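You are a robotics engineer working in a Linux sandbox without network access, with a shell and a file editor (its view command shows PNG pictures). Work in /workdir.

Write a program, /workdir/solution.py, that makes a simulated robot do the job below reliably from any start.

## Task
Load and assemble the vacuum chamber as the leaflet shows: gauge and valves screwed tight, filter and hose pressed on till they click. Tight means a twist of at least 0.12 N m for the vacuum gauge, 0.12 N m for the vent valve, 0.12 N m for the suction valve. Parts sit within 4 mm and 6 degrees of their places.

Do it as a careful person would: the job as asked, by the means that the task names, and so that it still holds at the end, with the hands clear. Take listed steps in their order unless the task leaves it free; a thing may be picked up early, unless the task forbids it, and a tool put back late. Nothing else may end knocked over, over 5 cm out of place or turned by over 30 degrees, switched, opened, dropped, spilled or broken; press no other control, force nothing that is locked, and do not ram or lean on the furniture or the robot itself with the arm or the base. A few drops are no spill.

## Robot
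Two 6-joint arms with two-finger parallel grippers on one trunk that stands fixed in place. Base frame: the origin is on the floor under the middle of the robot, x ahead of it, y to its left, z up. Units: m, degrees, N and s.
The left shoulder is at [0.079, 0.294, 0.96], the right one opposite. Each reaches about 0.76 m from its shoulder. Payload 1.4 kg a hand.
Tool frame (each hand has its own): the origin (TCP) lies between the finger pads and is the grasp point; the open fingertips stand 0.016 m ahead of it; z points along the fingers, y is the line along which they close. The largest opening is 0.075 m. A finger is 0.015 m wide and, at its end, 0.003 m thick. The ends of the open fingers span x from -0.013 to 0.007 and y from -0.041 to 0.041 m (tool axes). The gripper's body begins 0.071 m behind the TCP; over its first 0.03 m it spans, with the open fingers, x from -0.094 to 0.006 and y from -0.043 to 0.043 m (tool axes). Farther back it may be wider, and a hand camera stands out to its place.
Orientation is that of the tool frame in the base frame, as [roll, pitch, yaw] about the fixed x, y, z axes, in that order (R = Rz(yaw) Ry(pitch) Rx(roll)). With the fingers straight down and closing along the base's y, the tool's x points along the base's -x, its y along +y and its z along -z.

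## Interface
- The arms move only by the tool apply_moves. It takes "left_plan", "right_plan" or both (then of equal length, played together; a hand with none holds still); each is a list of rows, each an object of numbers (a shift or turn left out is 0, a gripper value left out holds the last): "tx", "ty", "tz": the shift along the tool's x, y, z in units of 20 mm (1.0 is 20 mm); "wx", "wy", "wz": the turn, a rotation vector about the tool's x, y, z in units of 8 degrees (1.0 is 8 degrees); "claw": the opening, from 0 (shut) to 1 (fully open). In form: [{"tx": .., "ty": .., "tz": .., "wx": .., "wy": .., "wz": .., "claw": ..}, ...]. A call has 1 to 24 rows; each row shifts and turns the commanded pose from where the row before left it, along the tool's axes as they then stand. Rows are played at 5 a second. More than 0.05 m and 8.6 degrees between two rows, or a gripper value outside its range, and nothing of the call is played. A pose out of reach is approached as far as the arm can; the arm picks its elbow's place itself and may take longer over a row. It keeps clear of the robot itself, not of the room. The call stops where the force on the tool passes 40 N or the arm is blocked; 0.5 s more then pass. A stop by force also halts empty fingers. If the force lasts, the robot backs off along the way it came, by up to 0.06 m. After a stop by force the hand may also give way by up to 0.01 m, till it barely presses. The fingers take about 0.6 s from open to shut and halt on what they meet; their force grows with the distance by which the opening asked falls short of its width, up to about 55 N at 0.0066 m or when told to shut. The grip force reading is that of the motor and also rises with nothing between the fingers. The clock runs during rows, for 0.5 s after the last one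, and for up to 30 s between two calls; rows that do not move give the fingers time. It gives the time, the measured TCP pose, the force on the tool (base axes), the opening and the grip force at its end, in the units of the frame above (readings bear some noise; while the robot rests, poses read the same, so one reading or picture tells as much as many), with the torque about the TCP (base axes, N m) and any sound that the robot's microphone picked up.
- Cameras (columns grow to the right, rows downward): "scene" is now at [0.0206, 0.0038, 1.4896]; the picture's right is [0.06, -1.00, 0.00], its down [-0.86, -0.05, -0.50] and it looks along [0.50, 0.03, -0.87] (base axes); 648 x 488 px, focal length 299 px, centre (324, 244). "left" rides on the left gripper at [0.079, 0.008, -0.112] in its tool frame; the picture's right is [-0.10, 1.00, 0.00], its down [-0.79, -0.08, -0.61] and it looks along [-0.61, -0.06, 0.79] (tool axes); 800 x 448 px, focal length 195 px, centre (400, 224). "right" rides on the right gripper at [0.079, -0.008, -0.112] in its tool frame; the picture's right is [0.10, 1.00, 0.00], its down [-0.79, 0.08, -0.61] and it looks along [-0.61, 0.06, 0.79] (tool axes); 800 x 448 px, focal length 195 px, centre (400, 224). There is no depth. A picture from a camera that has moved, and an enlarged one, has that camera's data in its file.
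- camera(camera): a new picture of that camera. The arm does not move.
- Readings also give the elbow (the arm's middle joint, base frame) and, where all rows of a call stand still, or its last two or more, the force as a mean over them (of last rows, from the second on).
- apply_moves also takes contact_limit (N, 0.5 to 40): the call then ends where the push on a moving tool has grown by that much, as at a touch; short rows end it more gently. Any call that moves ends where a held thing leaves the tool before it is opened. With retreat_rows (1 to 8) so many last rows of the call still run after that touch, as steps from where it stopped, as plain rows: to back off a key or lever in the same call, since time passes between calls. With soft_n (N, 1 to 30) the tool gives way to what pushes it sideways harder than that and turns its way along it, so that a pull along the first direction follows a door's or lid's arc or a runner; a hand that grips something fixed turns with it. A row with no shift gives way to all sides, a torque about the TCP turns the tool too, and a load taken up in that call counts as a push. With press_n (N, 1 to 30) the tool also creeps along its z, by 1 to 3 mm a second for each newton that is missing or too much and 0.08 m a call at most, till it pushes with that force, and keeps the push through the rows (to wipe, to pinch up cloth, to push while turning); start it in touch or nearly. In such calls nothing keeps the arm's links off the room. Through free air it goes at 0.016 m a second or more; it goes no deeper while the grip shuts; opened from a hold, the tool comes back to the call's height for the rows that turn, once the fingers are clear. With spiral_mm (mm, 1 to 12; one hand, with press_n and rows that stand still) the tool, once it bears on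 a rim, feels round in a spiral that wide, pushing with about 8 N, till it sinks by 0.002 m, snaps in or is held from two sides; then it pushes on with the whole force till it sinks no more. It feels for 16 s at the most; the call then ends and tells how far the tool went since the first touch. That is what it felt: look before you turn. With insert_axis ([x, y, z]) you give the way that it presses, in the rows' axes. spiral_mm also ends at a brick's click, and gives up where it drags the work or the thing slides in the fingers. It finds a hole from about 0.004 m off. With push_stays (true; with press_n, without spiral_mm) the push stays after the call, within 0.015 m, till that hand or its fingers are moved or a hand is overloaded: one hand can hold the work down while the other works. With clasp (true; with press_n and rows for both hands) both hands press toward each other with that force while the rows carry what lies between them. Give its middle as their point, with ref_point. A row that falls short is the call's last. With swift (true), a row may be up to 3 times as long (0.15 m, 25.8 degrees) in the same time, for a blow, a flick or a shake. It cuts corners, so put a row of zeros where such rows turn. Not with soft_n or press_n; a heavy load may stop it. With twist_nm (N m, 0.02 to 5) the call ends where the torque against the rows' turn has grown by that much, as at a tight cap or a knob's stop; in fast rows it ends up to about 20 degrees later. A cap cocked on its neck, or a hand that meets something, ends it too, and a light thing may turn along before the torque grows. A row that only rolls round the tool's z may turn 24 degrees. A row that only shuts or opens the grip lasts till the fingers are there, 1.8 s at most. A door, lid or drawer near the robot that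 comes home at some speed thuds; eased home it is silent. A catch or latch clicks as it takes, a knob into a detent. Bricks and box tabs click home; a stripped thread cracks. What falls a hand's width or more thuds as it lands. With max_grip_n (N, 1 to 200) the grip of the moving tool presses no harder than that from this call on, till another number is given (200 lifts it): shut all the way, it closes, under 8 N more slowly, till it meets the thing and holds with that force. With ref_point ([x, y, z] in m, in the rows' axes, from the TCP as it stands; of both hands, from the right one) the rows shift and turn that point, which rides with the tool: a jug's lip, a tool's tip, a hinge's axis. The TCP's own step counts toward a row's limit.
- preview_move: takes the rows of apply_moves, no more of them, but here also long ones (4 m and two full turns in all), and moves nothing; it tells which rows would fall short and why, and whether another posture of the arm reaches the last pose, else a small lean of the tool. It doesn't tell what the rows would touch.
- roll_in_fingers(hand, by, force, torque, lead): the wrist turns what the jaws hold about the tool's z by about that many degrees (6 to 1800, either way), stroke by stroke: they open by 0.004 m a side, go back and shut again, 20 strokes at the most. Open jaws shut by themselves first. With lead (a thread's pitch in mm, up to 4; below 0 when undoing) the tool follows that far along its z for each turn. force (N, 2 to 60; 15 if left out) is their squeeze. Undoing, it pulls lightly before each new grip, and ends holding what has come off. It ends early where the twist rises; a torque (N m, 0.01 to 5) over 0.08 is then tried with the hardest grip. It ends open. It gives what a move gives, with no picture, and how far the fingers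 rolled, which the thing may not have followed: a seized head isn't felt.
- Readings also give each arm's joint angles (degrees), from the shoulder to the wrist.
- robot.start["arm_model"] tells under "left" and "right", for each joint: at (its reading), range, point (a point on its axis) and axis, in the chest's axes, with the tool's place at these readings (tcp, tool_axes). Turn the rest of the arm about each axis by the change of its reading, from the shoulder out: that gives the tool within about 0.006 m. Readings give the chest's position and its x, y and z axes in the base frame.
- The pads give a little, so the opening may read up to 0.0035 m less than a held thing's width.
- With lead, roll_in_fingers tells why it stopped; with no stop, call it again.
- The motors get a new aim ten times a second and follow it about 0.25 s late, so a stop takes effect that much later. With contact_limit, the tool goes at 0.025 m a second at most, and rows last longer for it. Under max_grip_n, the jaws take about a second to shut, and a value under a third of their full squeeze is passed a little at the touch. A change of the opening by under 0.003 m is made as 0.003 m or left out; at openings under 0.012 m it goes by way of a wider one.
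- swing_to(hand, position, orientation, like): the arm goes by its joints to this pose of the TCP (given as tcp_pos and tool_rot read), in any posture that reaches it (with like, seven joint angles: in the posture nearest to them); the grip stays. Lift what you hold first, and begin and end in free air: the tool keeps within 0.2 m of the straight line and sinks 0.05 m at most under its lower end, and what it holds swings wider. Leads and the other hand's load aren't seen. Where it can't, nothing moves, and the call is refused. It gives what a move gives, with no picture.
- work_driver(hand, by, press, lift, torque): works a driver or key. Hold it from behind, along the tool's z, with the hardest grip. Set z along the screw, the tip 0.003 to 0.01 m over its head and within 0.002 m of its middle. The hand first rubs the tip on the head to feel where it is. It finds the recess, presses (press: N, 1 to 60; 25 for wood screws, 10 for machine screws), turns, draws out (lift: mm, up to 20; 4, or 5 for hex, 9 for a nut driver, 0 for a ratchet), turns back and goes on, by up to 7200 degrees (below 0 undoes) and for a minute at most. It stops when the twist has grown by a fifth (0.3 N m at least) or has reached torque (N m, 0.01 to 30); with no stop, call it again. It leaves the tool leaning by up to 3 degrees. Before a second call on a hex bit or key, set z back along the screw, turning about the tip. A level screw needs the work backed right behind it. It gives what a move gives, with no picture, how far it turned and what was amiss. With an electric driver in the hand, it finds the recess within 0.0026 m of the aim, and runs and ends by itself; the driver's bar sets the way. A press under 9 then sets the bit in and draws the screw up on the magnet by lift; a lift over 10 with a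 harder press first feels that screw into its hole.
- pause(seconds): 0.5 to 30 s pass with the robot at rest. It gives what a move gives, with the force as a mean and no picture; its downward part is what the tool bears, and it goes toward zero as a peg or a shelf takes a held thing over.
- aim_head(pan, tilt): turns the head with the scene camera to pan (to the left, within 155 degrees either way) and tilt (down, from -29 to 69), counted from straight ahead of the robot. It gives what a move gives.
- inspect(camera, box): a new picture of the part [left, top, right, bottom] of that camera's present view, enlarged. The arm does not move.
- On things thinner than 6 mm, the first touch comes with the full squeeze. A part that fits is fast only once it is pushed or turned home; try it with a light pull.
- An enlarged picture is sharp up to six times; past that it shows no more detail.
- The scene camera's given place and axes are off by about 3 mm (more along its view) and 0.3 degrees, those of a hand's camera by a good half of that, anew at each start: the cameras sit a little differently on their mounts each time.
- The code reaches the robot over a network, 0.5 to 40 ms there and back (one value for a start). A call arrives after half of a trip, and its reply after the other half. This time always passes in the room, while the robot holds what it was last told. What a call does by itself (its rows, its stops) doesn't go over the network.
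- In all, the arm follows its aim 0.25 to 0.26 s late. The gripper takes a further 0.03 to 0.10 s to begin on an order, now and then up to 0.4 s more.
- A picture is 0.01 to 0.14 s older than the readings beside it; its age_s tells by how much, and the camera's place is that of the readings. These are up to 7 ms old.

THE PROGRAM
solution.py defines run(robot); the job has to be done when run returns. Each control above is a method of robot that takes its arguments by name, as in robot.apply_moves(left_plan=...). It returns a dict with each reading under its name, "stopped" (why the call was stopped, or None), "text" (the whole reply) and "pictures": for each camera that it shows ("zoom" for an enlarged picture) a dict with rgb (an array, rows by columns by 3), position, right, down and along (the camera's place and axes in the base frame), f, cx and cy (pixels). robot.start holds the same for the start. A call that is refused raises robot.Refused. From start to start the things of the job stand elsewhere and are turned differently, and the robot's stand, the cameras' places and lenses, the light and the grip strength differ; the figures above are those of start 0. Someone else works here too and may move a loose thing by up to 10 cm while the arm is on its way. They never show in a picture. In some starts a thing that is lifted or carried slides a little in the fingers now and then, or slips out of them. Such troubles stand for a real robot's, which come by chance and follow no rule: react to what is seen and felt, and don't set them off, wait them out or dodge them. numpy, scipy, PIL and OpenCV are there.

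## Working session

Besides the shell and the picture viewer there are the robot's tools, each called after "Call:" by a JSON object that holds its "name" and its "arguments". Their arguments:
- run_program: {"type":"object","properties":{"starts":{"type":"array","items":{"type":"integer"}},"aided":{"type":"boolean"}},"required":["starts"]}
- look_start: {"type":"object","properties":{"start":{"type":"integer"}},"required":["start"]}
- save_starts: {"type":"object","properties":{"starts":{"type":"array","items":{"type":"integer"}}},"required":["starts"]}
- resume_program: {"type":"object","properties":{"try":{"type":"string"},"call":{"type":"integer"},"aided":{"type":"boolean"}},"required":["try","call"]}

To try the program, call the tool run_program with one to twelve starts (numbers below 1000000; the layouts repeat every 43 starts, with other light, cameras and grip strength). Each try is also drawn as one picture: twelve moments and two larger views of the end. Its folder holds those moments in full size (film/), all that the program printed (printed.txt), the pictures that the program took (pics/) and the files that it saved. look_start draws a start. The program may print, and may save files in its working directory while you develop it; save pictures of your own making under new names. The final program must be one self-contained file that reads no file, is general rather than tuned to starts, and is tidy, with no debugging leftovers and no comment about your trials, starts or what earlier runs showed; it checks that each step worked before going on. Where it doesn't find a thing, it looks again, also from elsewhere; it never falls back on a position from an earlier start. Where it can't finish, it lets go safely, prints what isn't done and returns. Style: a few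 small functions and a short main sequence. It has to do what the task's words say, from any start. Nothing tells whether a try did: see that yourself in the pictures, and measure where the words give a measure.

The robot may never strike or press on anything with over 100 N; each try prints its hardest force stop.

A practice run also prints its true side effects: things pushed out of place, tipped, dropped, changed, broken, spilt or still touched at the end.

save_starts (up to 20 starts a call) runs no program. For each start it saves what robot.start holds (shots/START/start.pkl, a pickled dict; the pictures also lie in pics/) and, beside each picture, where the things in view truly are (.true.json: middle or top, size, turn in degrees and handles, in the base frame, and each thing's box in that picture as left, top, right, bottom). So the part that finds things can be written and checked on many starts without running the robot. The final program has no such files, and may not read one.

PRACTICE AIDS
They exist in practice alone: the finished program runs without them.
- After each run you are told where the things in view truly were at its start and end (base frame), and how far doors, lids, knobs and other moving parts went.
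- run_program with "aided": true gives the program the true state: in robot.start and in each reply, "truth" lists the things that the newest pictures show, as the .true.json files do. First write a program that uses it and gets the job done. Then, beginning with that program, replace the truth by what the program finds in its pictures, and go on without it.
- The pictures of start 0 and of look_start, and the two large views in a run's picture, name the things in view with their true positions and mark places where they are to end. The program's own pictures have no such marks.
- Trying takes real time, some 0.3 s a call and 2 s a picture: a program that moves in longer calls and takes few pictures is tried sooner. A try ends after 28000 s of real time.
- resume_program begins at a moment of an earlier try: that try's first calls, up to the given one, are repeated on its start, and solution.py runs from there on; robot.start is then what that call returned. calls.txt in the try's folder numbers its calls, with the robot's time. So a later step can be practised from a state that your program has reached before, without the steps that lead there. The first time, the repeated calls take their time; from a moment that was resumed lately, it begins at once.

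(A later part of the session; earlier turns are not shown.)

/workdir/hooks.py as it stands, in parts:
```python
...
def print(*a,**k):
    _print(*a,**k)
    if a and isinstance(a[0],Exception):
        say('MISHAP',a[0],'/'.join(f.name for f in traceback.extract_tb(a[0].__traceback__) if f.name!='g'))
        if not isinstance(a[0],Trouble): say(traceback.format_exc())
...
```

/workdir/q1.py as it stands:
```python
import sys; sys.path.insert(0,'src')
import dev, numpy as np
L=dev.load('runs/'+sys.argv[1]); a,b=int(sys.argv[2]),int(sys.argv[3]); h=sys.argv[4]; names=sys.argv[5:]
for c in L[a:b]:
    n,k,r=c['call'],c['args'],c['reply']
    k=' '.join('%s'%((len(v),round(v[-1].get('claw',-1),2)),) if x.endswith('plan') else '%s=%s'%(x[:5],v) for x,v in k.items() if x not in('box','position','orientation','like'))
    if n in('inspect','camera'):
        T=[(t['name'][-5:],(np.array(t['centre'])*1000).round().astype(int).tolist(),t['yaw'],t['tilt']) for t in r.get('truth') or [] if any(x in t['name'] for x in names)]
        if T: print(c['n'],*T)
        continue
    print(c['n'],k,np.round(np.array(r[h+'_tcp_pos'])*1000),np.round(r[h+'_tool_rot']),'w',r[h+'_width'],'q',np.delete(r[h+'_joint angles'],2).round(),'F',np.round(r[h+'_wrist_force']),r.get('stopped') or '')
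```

```bash
cd /workdir && python q1.py 037_start17 30 125 left xxx | cut -c1-190; python - <<'E'
import cv2,numpy as np,glob
fs=sorted(glob.glob('/workdir/runs/037_start17/film/*.png')); print([f.split('/')[-1] for f in fs])
ims=[cv2.resize(cv2.imread(f)[90:300,150:430],None,fx=1.7,fy=1.7,interpolation=cv2.INTER_CUBIC) for f in fs[:8]]
cv2.imwrite('/workdir/v/m.jpg',np.vstack([np.hstack(ims[:4]),np.hstack(ims[4:8])]))
E
```

```text
30 (16, -1) [184. 565. 997.] [ 180.   15. -115.] w 0.075 q [-65.   0. 100.  65.  90.   0.] F [1. 0. 0.] 
31 (15, 0.43) [381. 309. 802.] [177. -22. -68.] w 0.0323 q [-20.  27. 123.  32.  68.  90.] F [ 1. -0.  1.] 
32 (15, -1) [378. 306. 783.] [177. -22. -68.] w 0.0323 q [-20.  30. 125.  28.  68.  90.] F [-1. -0.  2.] 
33 (6, -1) conta=10 [379. 303. 771.] [176. -25. -68.] w 0.0323 q [-21.  33. 125.  26.  65.  90.] F [0. 1. 1.] stopped in row 6 (left hand): the force on the tool changed by as much as was as
34 hand=left [379. 303. 771.] [176. -25. -68.] w 0.0323 q [-21.  33. 125.  26.  65.  90.] F [-1.  0. -0.] 
35 (2, 0.0) max_g=20 [380. 302. 772.] [176. -25. -68.] w 0.0 q [-21.  33. 125.  26.  65.  90.] F [-1.  0.  2.] 
36 (1, -1) [380. 302. 772.] [176. -25. -68.] w 0.0 q [-21.  33. 125.  26.  65.  90.] F [0. 1. 0.] 
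37 (2, 0.16) max_g=200 [380. 303. 772.] [176. -25. -68.] w 0.012 q [-21.  33. 125.  26.  65.  90.] F [1. 1. 0.] 
38 (7, -1) [382. 303. 833.] [177. -25. -68.] w 0.012 q [-21.  23. 122.  38.  65.  90.] F [ 0. -1. -1.] 
39 (15, -1) [185. 564. 992.] [-180.   14. -115.] w 0.012 q [-65.   1. 100.  65.  90.   0.] F [-0. -0. -1.] 
49 (13, 0.43) [372. 299. 794.] [-168.   27. -160.] w 0.032 q [ -4.  11. 143.  -4.  85.  14.] F [0. 1. 2.] 
50 (15, -1) [366. 299. 775.] [-168.   26. -160.] w 0.032 q [ -5.  15. 145.  -8.  84.  14.] F [ 0. -0.  2.] 
51 (15, -1) [366. 298. 780.] [-168.   27. -160.] w 0.032 q [ -4.  14. 145.  -8.  85.  14.] F [0. 1. 1.] 
52 (15, -1) [368. 299. 779.] [-167.   27. -160.] w 0.032 q [ -5.  14. 145.  -8.  85.  14.] F [-1.  0.  2.] 
53 (6, -1) conta=10 [368. 299. 755.] [-167.   27. -160.] w 0.032 q [ -5.  20. 146. -16.  85.  14.] F [-4. -0. 10.] 
54 (2, 0.0) max_g=20 [369. 299. 755.] [-168.   28. -160.] w 0.0238 q [ -5.  20. 146. -16.  85.  14.] F [-0.  1.  1.] stopped in row 1 (left hand): the force on the tool passed its limit at 4
55 hand=left [369. 300. 755.] [-168.   28. -160.] w 0.0238 q [ -5.  20. 146. -16.  85.  14.] F [-0.  0.  1.] 
56 (6, -1) [374. 300. 808.] [-167.   28. -160.] w 0.0238 q [ -4.   8. 143.  -2.  85.  14.] F [ 0. -1. -3.] 
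57 (5, -1) [398. 370. 807.] [-167.   28. -159.] w 0.0238 q [-18.  15. 134.   2.  79.   3.] F [-2. -2. -0.] 
58 (10, -1) conta=10 [396. 371. 757.] [-167.   28. -160.] w 0.0238 q [-18.  25. 136.  -9.  78.   2.] F [0. 0. 1.] 
59 (1, -1) [396. 371. 757.] [-167.   28. -160.] w 0.0238 q [-18.  25. 136.  -9.  78.   2.] F [ 1. -1. -1.] 
60 (2, 0.48) max_g=200 [396. 371. 757.] [-167.   28. -160.] w 0.0357 q [-18.  25. 136.  -9.  78.   2.] F [-0.  0.  0.] 
61 (5, -1) [397. 371. 799.] [-167.   28. -160.] w 0.0357 q [-18.  17. 134.   1.  78.   2.] F [-1.  1. -2.] 
62 (12, -1) [184. 561. 996.] [-180.   15. -115.] w 0.0357 q [-65.  -0. 100.  65.  90.   0.] F [-0. -1. -1.] 
72 (13, 0.43) [367. 297. 796.] [-168.   27. -150.] w 0.0318 q [ -2.  10. 145.  -4.  91.  24.] F [1. 0. 0.] 
73 (15, -1) [361. 299. 776.] [-168.   26. -151.] w 0.0318 q [ -3.  14. 146.  -9.  91.  24.] F [ 1. -0.  0.] 
74 (15, -1) [364. 299. 779.] [-168.   27. -150.] w 0.0318 q [ -3.  13. 147.  -9.  91.  24.] F [-0.  1.  2.] 
75 (6, -1) conta=10 [365. 299. 755.] [-168.   27. -150.] w 0.0318 q [ -3.  19. 148. -16.  91.  24.] F [-0.  1.  1.] stopped in row 6 (left hand): the force on the tool passed its limit at 40
76 hand=left [365. 299. 755.] [-168.   27. -150.] w 0.0318 q [ -3.  19. 148. -16.  91.  24.] F [-1. -0.  1.] 
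77 (2, 0.0) max_g=20 [365. 299. 755.] [-168.   27. -150.] w 0.0195 q [ -3.  19. 148. -16.  91.  24.] F [1. 0. 0.] 
78 (6, -1) [372. 301. 810.] [-168.   28. -150.] w 0.0 q [ -3.   7. 144.  -2.  91.  24.] F [-1. -0. -1.] stopped in row 6 (left hand): the held thing left the tool; the commanded pose is now 
79 hand=left [372. 301. 810.] [-168.   28. -150.] w 0.0 q [ -3.   7. 144.  -2.  91.  24.] F [ 0. -0.  0.] 
80 (1, -1) [372. 301. 810.] [-168.   28. -150.] w 0.0 q [ -3.   7. 144.  -2.  91.  24.] F [-1. -1. -0.] 
81 (2, 0.16) max_g=200 [372. 301. 810.] [-168.   28. -150.] w 0.012 q [ -3.   7. 144.  -2.  91.  24.] F [ 0.  1. -1.] 
82 (6, -1) [371. 301. 872.] [-167.   28. -150.] w 0.012 q [ -3.  -4. 137.  16.  91.  24.] F [-0. -1. -2.] 
83 (12, -1) [183. 562. 997.] [ 180.   15. -115.] w 0.012 q [-65.  -0. 100.  65.  90.   0.] F [-1. -1. -1.] 
93 (14, 0.43) [436. 298. 810.] [166. -32. -67.] w 0.032 q [-19.  45.  96.  54.  58.  85.] F [-1.  0.  1.] 
94 (15, -1) [436. 298. 791.] [165. -32. -67.] w 0.032 q [-19.  48.  97.  51.  58.  85.] F [-0.  0.  0.] 
95 (6, -1) conta=10 [440. 297. 775.] [165. -34. -66.] w 0.032 q [-19.  51.  96.  49.  56.  85.] F [-1. -0.  4.] 
96 (2, 0.0) max_g=20 [444. 297. 772.] [166. -34. -67.] w 0.0 q [-19.  51.  96.  47.  56.  85.] F [-1.  1.  3.] 
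97 (1, -1) [444. 297. 774.] [166. -35. -67.] w 0.0 q [-20.  51.  96.  47.  55.  85.] F [1. 0. 0.] 
98 (2, 0.16) max_g=200 [443. 297. 774.] [166. -35. -67.] w 0.012 q [-20.  51.  96.  48.  55.  85.] F [1. 0. 1.] 
99 (6, -1) [444. 297. 836.] [166. -35. -67.] w 0.012 q [-19.  43.  94.  57.  55.  85.] F [ 0. -1. -0.] 
100 (14, -1) [183. 563. 996.] [-180.   15. -115.] w 0.012 q [-65.  -0. 101.  65.  90.  -0.] F [1. 1. 2.] 
110 (14, 0.43) [429. 294. 799.] [-166.   28. -179.] w 0.032 q [ -6.  22. 126.   5.  74.  -4.] F [-1. -0.  1.] 
111 (15, -1) [426. 288. 778.] [-166.   27. -179.] w 0.032 q [ -5.  26. 127.   1.  74.  -4.] F [2. 1. 0.] 
112 (15, -1) [428. 288. 779.] [-166.   28. -179.] w 0.032 q [ -5.  25. 127.   0.  74.  -4.] F [-2. -1.  2.] 
113 (6, -1) conta=10 [428. 287. 756.] [-166.   28. -179.] w 0.032 q [ -4.  30. 128.  -4.  74.  -4.] F [-3.  0.  7.] 
114 (2, 0.0) max_g=20 [434. 286. 756.] [-166.   29. -180.] w 0.0065 q [ -4.  30. 128.  -6.  74.  -4.] F [-1.  0.  3.] 
115 (11, -1) [435. 286. 869.] [-166.   29. -180.] w 0.0063 q [ -4.  13. 120.  19.  74.  -4.] F [ 1.  0. -2.] 
116 (5, -1) [458. 356. 867.] [-166.   29. -179.] w 0.0063 q [-15.  20. 110.  25.  69. -13.] F [-2. -1. -0.] 
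117 (22, -1) conta=10 [460. 355. 757.] [-166.   29. -179.] w 0.0065 q [-15.  35. 117.   2.  69. -13.] F [-0.  0.  2.] 
118 (1, -1) [460. 355. 757.] [-166.   29. -179.] w 0.0065 q [-15.  35. 117.   2.  69. -13.] F [-1.  0. -0.] 
119 (2, 0.25) max_g=200 [460. 353. 758.] [-165.   29. -179.] w 0.0182 q [-15.  35. 117.   2.  69. -13.] F [-1.  1. -0.] 
120 (5, -1) [460. 352. 798.] [-165.   30. -179.] w 0.0185 q [-15.  29. 116.  10.  69. -13.] F [ 0.  0. -1.] 
121 (14, -1) [181. 561. 992.] [-180.   14. -115.] w 0.0185 q [-65.  -0. 101.  65.  90.  -0.] F [-0. -0. -1.] 
['00_0s.png', '01_48s.png', '02_80s.png', '03_96s.png', '04_153s.png', '05_210s.png', '06_307s.png', '07_403s.png', '08_507s.png', '09_612s.png', '10_716s.png', '11_796s.png']
```

View /workdir/v/m.jpg

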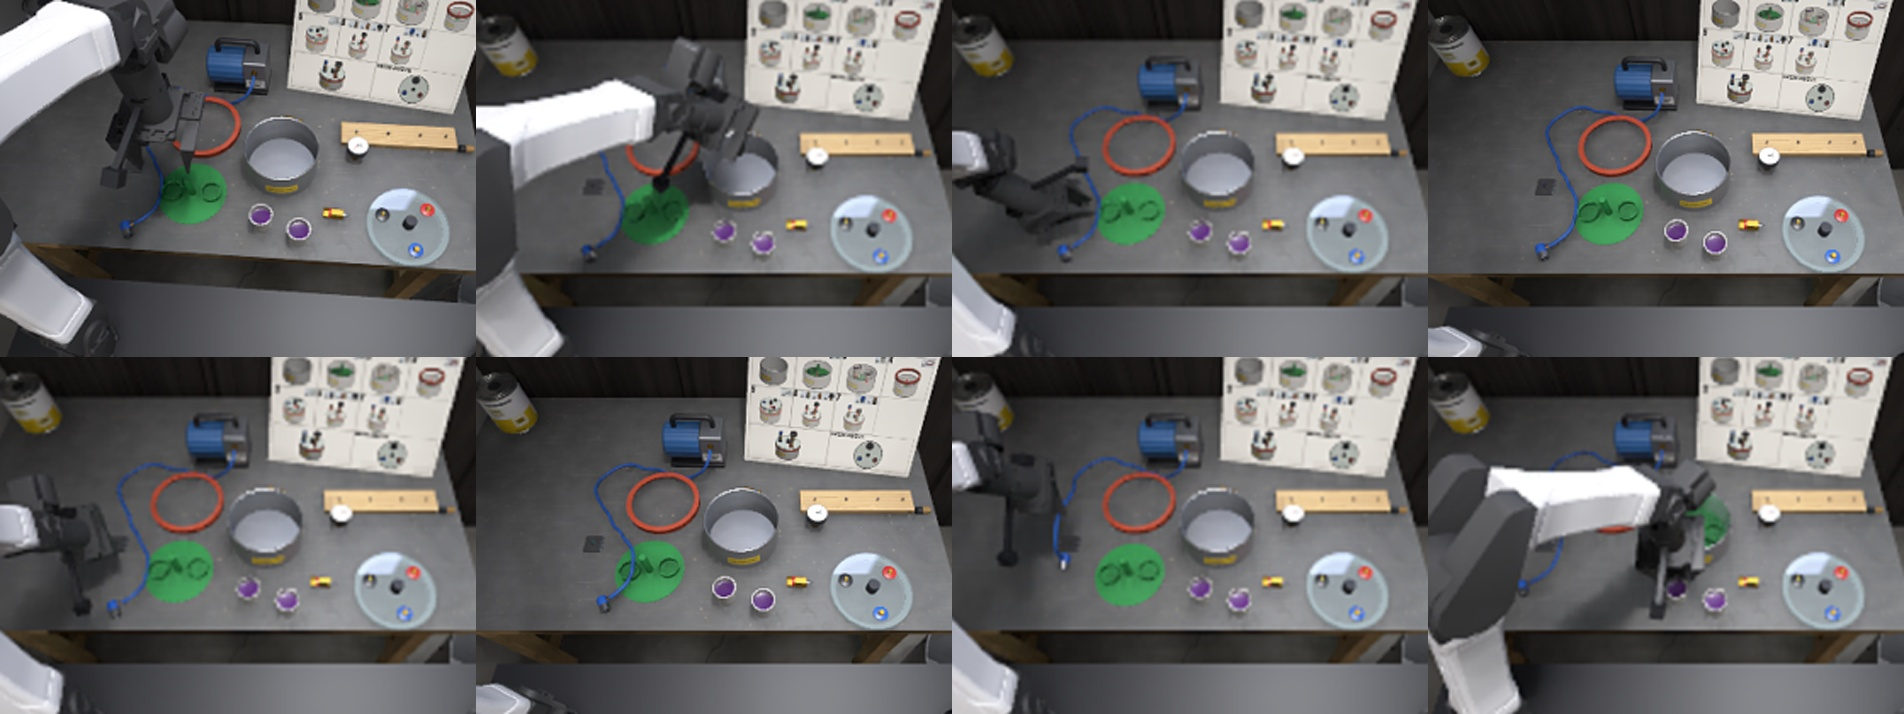

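```bash
cd /workdir && wc -l src/*.py && cat src/a_base.py src/f_arm.py
```

```text
   195 src/a_base.py
   191 src/c_shapes.py
   174 src/d_fit.py
    56 src/dev.py
    86 src/e_parts.py
   165 src/f_arm.py
   284 src/g_plan.py
   347 src/h_find.py
   283 src/i_job.py
   316 src/j_steps.py
    84 src/k_main.py
  2181 total
"""Loads and assembles the vacuum chamber as its leaflet shows."""
import math
import re
from contextlib import suppress
from copy import copy
from functools import lru_cache
from itertools import accumulate, product, takewhile

import cv2
import numpy as np
from scipy import ndimage
from scipy.optimize import least_squares
from scipy.spatial import ConvexHull, Delaunay, KDTree
from scipy.spatial.transform import Rotation

UP = np.array([0.0, 0.0, 1.0])
SIDE = {'left': 1.0, 'right': -1.0}


class Trouble(Exception):
    """A step did not work."""


class OutOfReach(Trouble):
    """No hand can take a part as it lies."""


# ---------------------------------------------------------------- geometry

def unit(v):
    v = np.asarray(v, float)
    return v / (np.linalg.norm(v, axis=-1, keepdims=True) + 1e-12)


def length(v):
    return math.hypot(*v)


def flat(v):
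    return np.array([v[0], v[1], 0.0])


def heading(degrees):
    return np.array([np.cos(np.radians(degrees)), np.sin(np.radians(degrees)), 0.0])


def bearing(v):
    return float(np.degrees(np.arctan2(v[1], v[0])))


def wrap(degrees, period=360.0):
    return (degrees + period / 2) % period - period / 2


def angle(a, b):
    return float(np.degrees(np.arccos(np.clip(unit(a) @ unit(b), -1, 1))))


def rot(vector):
    return cv2.Rodrigues(np.array(vector, float))[0]


def turn(axis, degrees):
    return rot(np.multiply(axis, np.radians(degrees) / math.hypot(*axis)))


def rotvec(R):
    return Rotation.from_matrix(R).as_rotvec()


def align(a, b):
    """The shortest turn that takes direction a to direction b."""
    axis = np.cross(unit(a), unit(b))
    return turn(axis if length(axis) > 1e-9 else np.cross(a, [0.6, 0.8, 0.1]), angle(a, b))


def frame(R=None, p=(0, 0, 0)):
    T = np.eye(4)
    T[:3, :3] = np.eye(3) if R is None else R
    T[:3, 3] = p
    return T


def inv(T):
    return frame(T[:3, :3].T, -T[:3, :3].T @ T[:3, 3])


def carry(T, points):
    return np.asarray(points) @ T[:3, :3].T + T[:3, 3]


def shifted(T, by):
    return frame(T[:3, :3], T[:3, 3] + by)


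def spun(T, degrees):
    """The pose T turned about its own z."""
    return T @ frame(turn(UP, degrees))


def yawed(T, degrees):
    """The pose T turned about the vertical through it."""
    return frame(turn(UP, degrees) @ T[:3, :3], T[:3, 3])


def upright(T, point):
    """The pose T, stood upright by the shortest turn, at this point."""
    return frame(align(T[:3, 2], UP) @ T[:3, :3], point)


def at(x, y, z=0.0):
    return frame(p=np.array([x, y, z]) / 1000)


def blend(A, B, t):
    return frame(A[:3, :3] @ rot(t * rotvec(A[:3, :3].T @ B[:3, :3])), A[:3, 3] + t * (B[:3, 3] - A[:3, 3]))


def gap(A, B):
    """Distance (m) and angle (degrees) between two poses."""
    return length(A[:3, 3] - B[:3, 3]), np.degrees(length(rotvec(A[:3, :3].T @ B[:3, :3])))


def between(poses, metres, degrees):
    """These poses, with so many put in that no step is longer than given."""
    filled = poses[:1]
    for a, b in zip(poses, poses[1:]):
        n = max(1, int(np.ceil((np.array(gap(a, b)) / (metres, degrees)).max())))
        filled += [blend(a, b, k / n) for k in range(1, n + 1)]
    return filled


def tool_down(p, yaw=0.0, pitch=0.0):
    """Fingers down; at yaw 0 the hand camera is toward the robot, and pitch lowers it."""
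    return frame(turn(UP, yaw) @ turn([0, 1, 0], 180 - pitch), p)


# ---------------------------------------------------------------- kinematics

JOINT_AXES = np.array([[0, 0, 1], [0, 1, 0], [0, 1, 0], [0, 1, 0], [-1, 0, 0], [0, 0, -1]], float)
JOINT_POINTS = np.array([[0, 0, -0.0409], [0.02, 0, 0], [0.02, 0, 0.264], [0.265, 0, 0.324],
                         [0.265, 0, 0.25], [0.265, 0, 0.2147]])
JOINT_ZERO = np.array([0, 0, 90, 90, 90, 0.0])
JOINT_RANGE = np.array([[-148, 148], [-88, 118], [24, 175], [-88, 88], [2, 178], [-118, 118.0]])
TWISTS = np.array([np.r_[np.c_[np.cross(np.eye(3), axis), np.cross(point, axis)], np.zeros((1, 4))] for axis, point in zip(JOINT_AXES, JOINT_POINTS)])
TOOL_AT_ZERO = tool_down([0.221, 0, 0.0837])
WRIST_IN_TOOL = np.array([-0.044, 0.0, -0.1663])


def shoulder(hand):
    return np.array([0.06, 0.3 * SIDE[hand], 0.96])


def mirrored(hand, q):
    """Joint angles as the right arm counts them."""
    return np.array([-q[0], q[1], q[2], q[3], 180 - q[4], -q[5]]) if hand == 'left' else np.array(q, float)


def chain(hand, q):
    """Tool pose, joint points and joint axes at the angles q (counted as for the right arm)."""
    angles = np.radians(q - JOINT_ZERO)[:, None, None]
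    steps = np.eye(4) + np.sin(angles) * TWISTS + (1 - np.cos(angles)) * (TWISTS @ TWISTS)
    links = np.array(list(accumulate(steps, np.matmul, initial=frame(p=shoulder(hand)))))[1:]
    points, axes = (np.einsum('kij,kj->ki', links[:, :3, :3], x) for x in (JOINT_POINTS, JOINT_AXES))
    return links[-1] @ TOOL_AT_ZERO, points + links[:, :3, 3], axes


def leverage(hand, q, point=(0, 0, 0)):
    """The torque on each joint of a newton of weight at this point of the tool."""
    T, points, axes = chain(hand, q)
    levers = carry(T, point) - points
    return levers[:, 0] * axes[:, 1] - levers[:, 1] * axes[:, 0]


def solve_arm(hand, T):
    """Joint angles for a tool pose, or None if it is too far."""
    wrist = carry(T, WRIST_IN_TOOL) - shoulder(hand)
    swing = bearing(wrist)
    R = turn(UP, -swing) @ T[:3, :3]
    z = R[:, 2]
    pitch = np.arctan2(-z[0], -z[2])
    side = -np.degrees(np.arcsin(np.clip(z[1], -1, 1)))
    rest = (turn([0, 1, 0], np.degrees(pitch)) @ turn([-1, 0, 0], side)).T @ R @ turn([0, 1, 0], 180)
    x, h = np.hypot(*wrist[:2]) - 0.02 + 0.074 * np.sin(pitch), wrist[2] + 0.074 * np.cos(pitch)
    upper, fore, reach = 0.264, np.hypot(0.245, 0.06), np.hypot(x, h)
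    if not abs(upper - fore) + 0.01 < reach < upper + fore - 0.002:
        return None
    lift = np.degrees(np.arctan2(x, h) - np.arccos((upper ** 2 + reach ** 2 - fore ** 2) / (2 * upper * reach)))
    elbow = np.degrees(np.arccos((reach ** 2 - upper ** 2 - fore ** 2) / (2 * upper * fore)) + np.arctan2(0.06, 0.245))
    return np.array([swing, lift, elbow, np.degrees(pitch) - lift - elbow + 180, 90 + side, -bearing(rest[:, 0])])


def joint_room(q):
    """Degrees that the tightest joint has left; the wrist bends less far when the elbow is stretched."""
    return -99.0 if q is None else float(min(np.minimum(q - JOINT_RANGE[:, 0], JOINT_RANGE[:, 1] - q).min(), 77 + q[2] / 8 - q[3]))
# ---------------------------------------------------------------- the arms

FINGER = [[(6, 0, 16), (6, 3, 16), (-8, 0, 16), (-8, 3, 16), (6, 0, -40), (6, 17, -40), (-67, 0, -40), (-67, 17, -40)],
          [(6, 0, -40), (6, 17, -40), (-67, 0, -40), (-67, 17, -40), (-96, 0, -53), (-96, 22, -53),
           (6, 0, -64), (6, 24, -64), (-96, 0, -64), (-96, 24, -64)]]
FINGERTIP = np.array([(6, 0, 16), (-8, 0, 16)]) / 1000
PALM = [box('black', (-94, 6), (-45, 45), (-101, -60)), box('black', (-78, -10), (-34, 34), (-170, -101)),
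        box('black', (58, 98), (-26, 26), (-140, -96)), box('black', (-10, 70), (-18, 18), (-155, -125))]
LINK_RADIUS = 0.045
SAG = np.array([0, 0, 2.0, 4.8, 5.3, 0])
FRICTION = np.array([0.2, 0.72, 0.5, 0.35, 0.35, 0.28])
WIGGLE = np.array([1, 1, -1, 1, 1, 1])
STIFFNESS = np.array([55, 50, 50, 11, 7, 7])
HOME = np.array([0, 30, 80, 70, 90, 0.0])
ERROR_SPREAD = np.r_[0.6, 0.6, 0.6, 4, 4, 4, [0.005] * 3, np.diag(spread(0.25, 0.25, 1.5, 2))]


@lru_cache(None)
def gripper(opening):
    """Solids of the hand at this opening (mm), and points on them."""
    fingers = [Solid('black', (np.array(piece) + [0, opening / 2, 0]) * [1, side, 1] / 1000) for side in (1, -1) for piece in FINGER]
    spacings = [0.006, 0.012, 0.006, 0.012] + [0.018] * len(PALM)
    return fingers + PALM, np.vstack([solid.skin(s) for solid, s in zip(fingers + PALM, spacings)])


def sag(hand, q):
    """Degrees by which the hand's weight bends each joint."""
    return SAG * leverage(hand, q, (-0.03, 0, -0.11))


class Arm:
    """One arm. Its poses are true ones: the readings, corrected by the errors that its camera has shown."""

    def __init__(self, robot, hand):
        self.robot, self.hand, self.load, self.held = robot, hand, None, None
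        self.note(robot.start)
        self.aim, self.lag = self.read, np.zeros(6)
        self.wide = Picture.of(robot.start['pictures'][hand])
        self.mount = inv(self.read) @ self.wide.camera.T
        self.set_errors(np.zeros(15))

    def note(self, reply):
        get = lambda name: reply[f'{self.hand}_{name}']
        self.read = frame(Rotation.from_euler('xyz', get('tool_rot'), degrees=True).as_matrix(), get('tcp_pos'))
        self.q = mirrored(self.hand, np.delete(get('joint angles'), 2))
        self.width, self.reply = get('width'), reply
        if self.load and re.search('heard:.*(snap|click)', reply['text']):
            self.load.clicked = True

    def set_errors(self, errors):
        """Offsets of the six joints, a shift of the whole arm, and a twist of the camera on its mount."""
        self.errors, self.offsets = errors, errors[:6]
        self.shift = errors[6:9] + (chain(self.hand, HOME)[0] - chain(self.hand, HOME + errors[:6])[0])[:3, 3]
        self.eye = self.mount @ frame(rot(errors[9:12]), errors[12:])

    def pose(self, q):
        return shifted(chain(self.hand, q + self.offsets + sag(self.hand, q))[0], self.shift)

    def posture(self, T):
        """The joint readings that put the tool truly at T, or None."""
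        q = solve_arm(self.hand, shifted(T, -self.shift))
        return None if q is None else q - self.offsets - sag(self.hand, q)

    def corrected(self, q, read):
        return self.pose(q) @ inv(chain(self.hand, q)[0]) @ read

    @property
    def tool(self):
        return self.corrected(self.q, self.read)

    def bodies(self):
        """The hand and the links, as they block a camera's view."""
        joints = chain(self.hand, self.q)[1]
        links = [Body(frame(align(UP, b - a), a), [Round('white', (-40, 1000 * length(b - a) + 30), 1000 * LINK_RADIUS)])
                 for a, b in zip(joints[1:4], joints[2:5])]
        return [Body(self.tool, gripper(round(self.width * 1000))[0]), *links]

    def look(self, points=None):
        """A picture of the hand's camera, enlarged on these points if any are given."""
        self.wide.camera.T = self.tool @ self.eye
        if points is None:
            picture = Picture.of(self.robot.camera(camera=self.hand)['pictures'][self.hand])
        else:
            picture = Picture.of(self.robot.inspect(camera=self.hand, box=self.wide.box_around(points))['pictures']['zoom'])
        picture.camera = Body(self.wide.camera.T)
        return picture

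    def play(self, aims, opening=None, **options):
        """Takes the aim through these poses (as they are read); tells why it was stopped, if it was."""
        poses = between([self.aim, *aims], 0.045, 8.3)
        claw = {} if opening is None else {'claw': float(np.clip(opening / 0.075, 0, 1))}
        for k in range(0, len(poses) - 1, 24):
            part = poses[k:k + 25]
            moves = [inv(a) @ b for a, b in zip(part, part[1:])]
            values = [np.r_[m[:3, 3] / 0.02, np.degrees(rotvec(m[:3, :3])) / 8].round(5).tolist() for m in moves]
            rows = [dict(zip(('tx', 'ty', 'tz', 'wx', 'wy', 'wz'), v), **claw) for v in values]
            self.note(self.robot.apply_moves(**{self.hand + '_plan': rows}, **options))
            stopped = self.reply['stopped'] or ('out of reach' if 'out of reach' in self.reply['text'] else None)
            if stopped:
                return self.recover(stopped)
            self.aim = part[-1]

    def recover(self, stopped):
        """Makes the pose at which the arm was stopped its aim."""
        position, orientation, joints = ([float(x) for x in self.reply[f'{self.hand}_{name}']] for name in ('tcp_pos', 'tool_rot', 'joint angles'))
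        self.aim = self.read
        with suppress(self.robot.Refused):
            self.note(self.robot.swing_to(hand=self.hand, position=position, orientation=orientation, like=joints))
        if 'left the tool' in stopped and self.load and not self.load.clicked:
            lost, self.load = self.load, None
            raise Trouble(f'the {lost.name} has slipped out of the fingers')
        return stopped

    def aim_for(self, q, drive=0.0, press=0.0):
        """The aim that brings the joints to q against their friction, driven this way, and bears down with press (N)."""
        give = np.degrees(press * leverage(self.hand, q) / STIFFNESS)
        return chain(self.hand, np.clip(q + self.lag + drive * FRICTION + give, *JOINT_RANGE.T))[0]

    def aims_along(self, poses, press=0.0):
        postures = [self.posture(T) for T in poses]
        if any(q is None for q in postures) or min(map(joint_room, postures)) < min(0, joint_room(postures[0])) - 2:
            raise Trouble(f'a pose is out of the {self.hand} arm\'s reach')
        steps = np.diff(postures, axis=0)
        return [self.aim_for(q, np.tanh(20 * step / (np.abs(step).max() + 1e-6)), press) for q, step in zip(postures[1:], steps)]

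    def line(self, goal, step=0.015, press=0.0, **options):
        """Goes straight to the true pose goal."""
        return self.play(self.aims_along(between([self.tool, goal], step, 7), press), **options)

    def raised(self, T, height):
        """The pose T raised by that height, or by as much of it as the arm can."""
        return next((top for top in (shifted(T, share * height * UP) for share in (1, 0.8, 0.6, 0.4, 0.2)) if joint_room(self.posture(top)) > 1), T)

    def rise(self, height):
        return self.line(self.raised(self.tool, height), 0.01)

    def learn_lag(self, goal, share):
        if (reached := self.posture(self.tool)) is not None:
            self.lag = np.clip(self.lag + share * (self.posture(goal) - reached), -5, 5)

    def nudge_to(self, goal):
        """Makes good a small miss."""
        for _ in range(3):
            if gap(self.tool, goal)[0] > 0.0015:
                self.line(goal, 0.002)
                self.learn_lag(goal, 0.5)

    def creep(self, goal, tolerance=0.001, point=(0, 0, 0)):
        """Comes down onto the goal again and again, learning the joints' lag, till this point of the tool is in its place."""
        top = self.raised(goal, 0.015)
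        for k in range(6):
            down = self.aims_along(between([top, goal], 0.003, 7))
            wiggle = [self.aim_for(self.posture(top), size * (-1) ** n * WIGGLE) for n, size in enumerate(np.linspace(3, 0.6, 8))]
            if self.play([self.aim_for(self.posture(top)), *wiggle, *down]):
                raise Trouble(f'the {self.hand} hand was stopped')
            miss = carry(self.tool, point) - carry(goal, point)
            if length(miss * [1, 1, 0.4]) < tolerance * (1 + 0.15 * k):
                return
            self.learn_lag(goal, 0.6 if k else 1)

    def relax(self):
        self.play([self.aim_for(self.q)])

    def grip(self, opening, squeeze=200):
        self.play([self.aim] * 2, opening, max_grip_n=squeeze)
```

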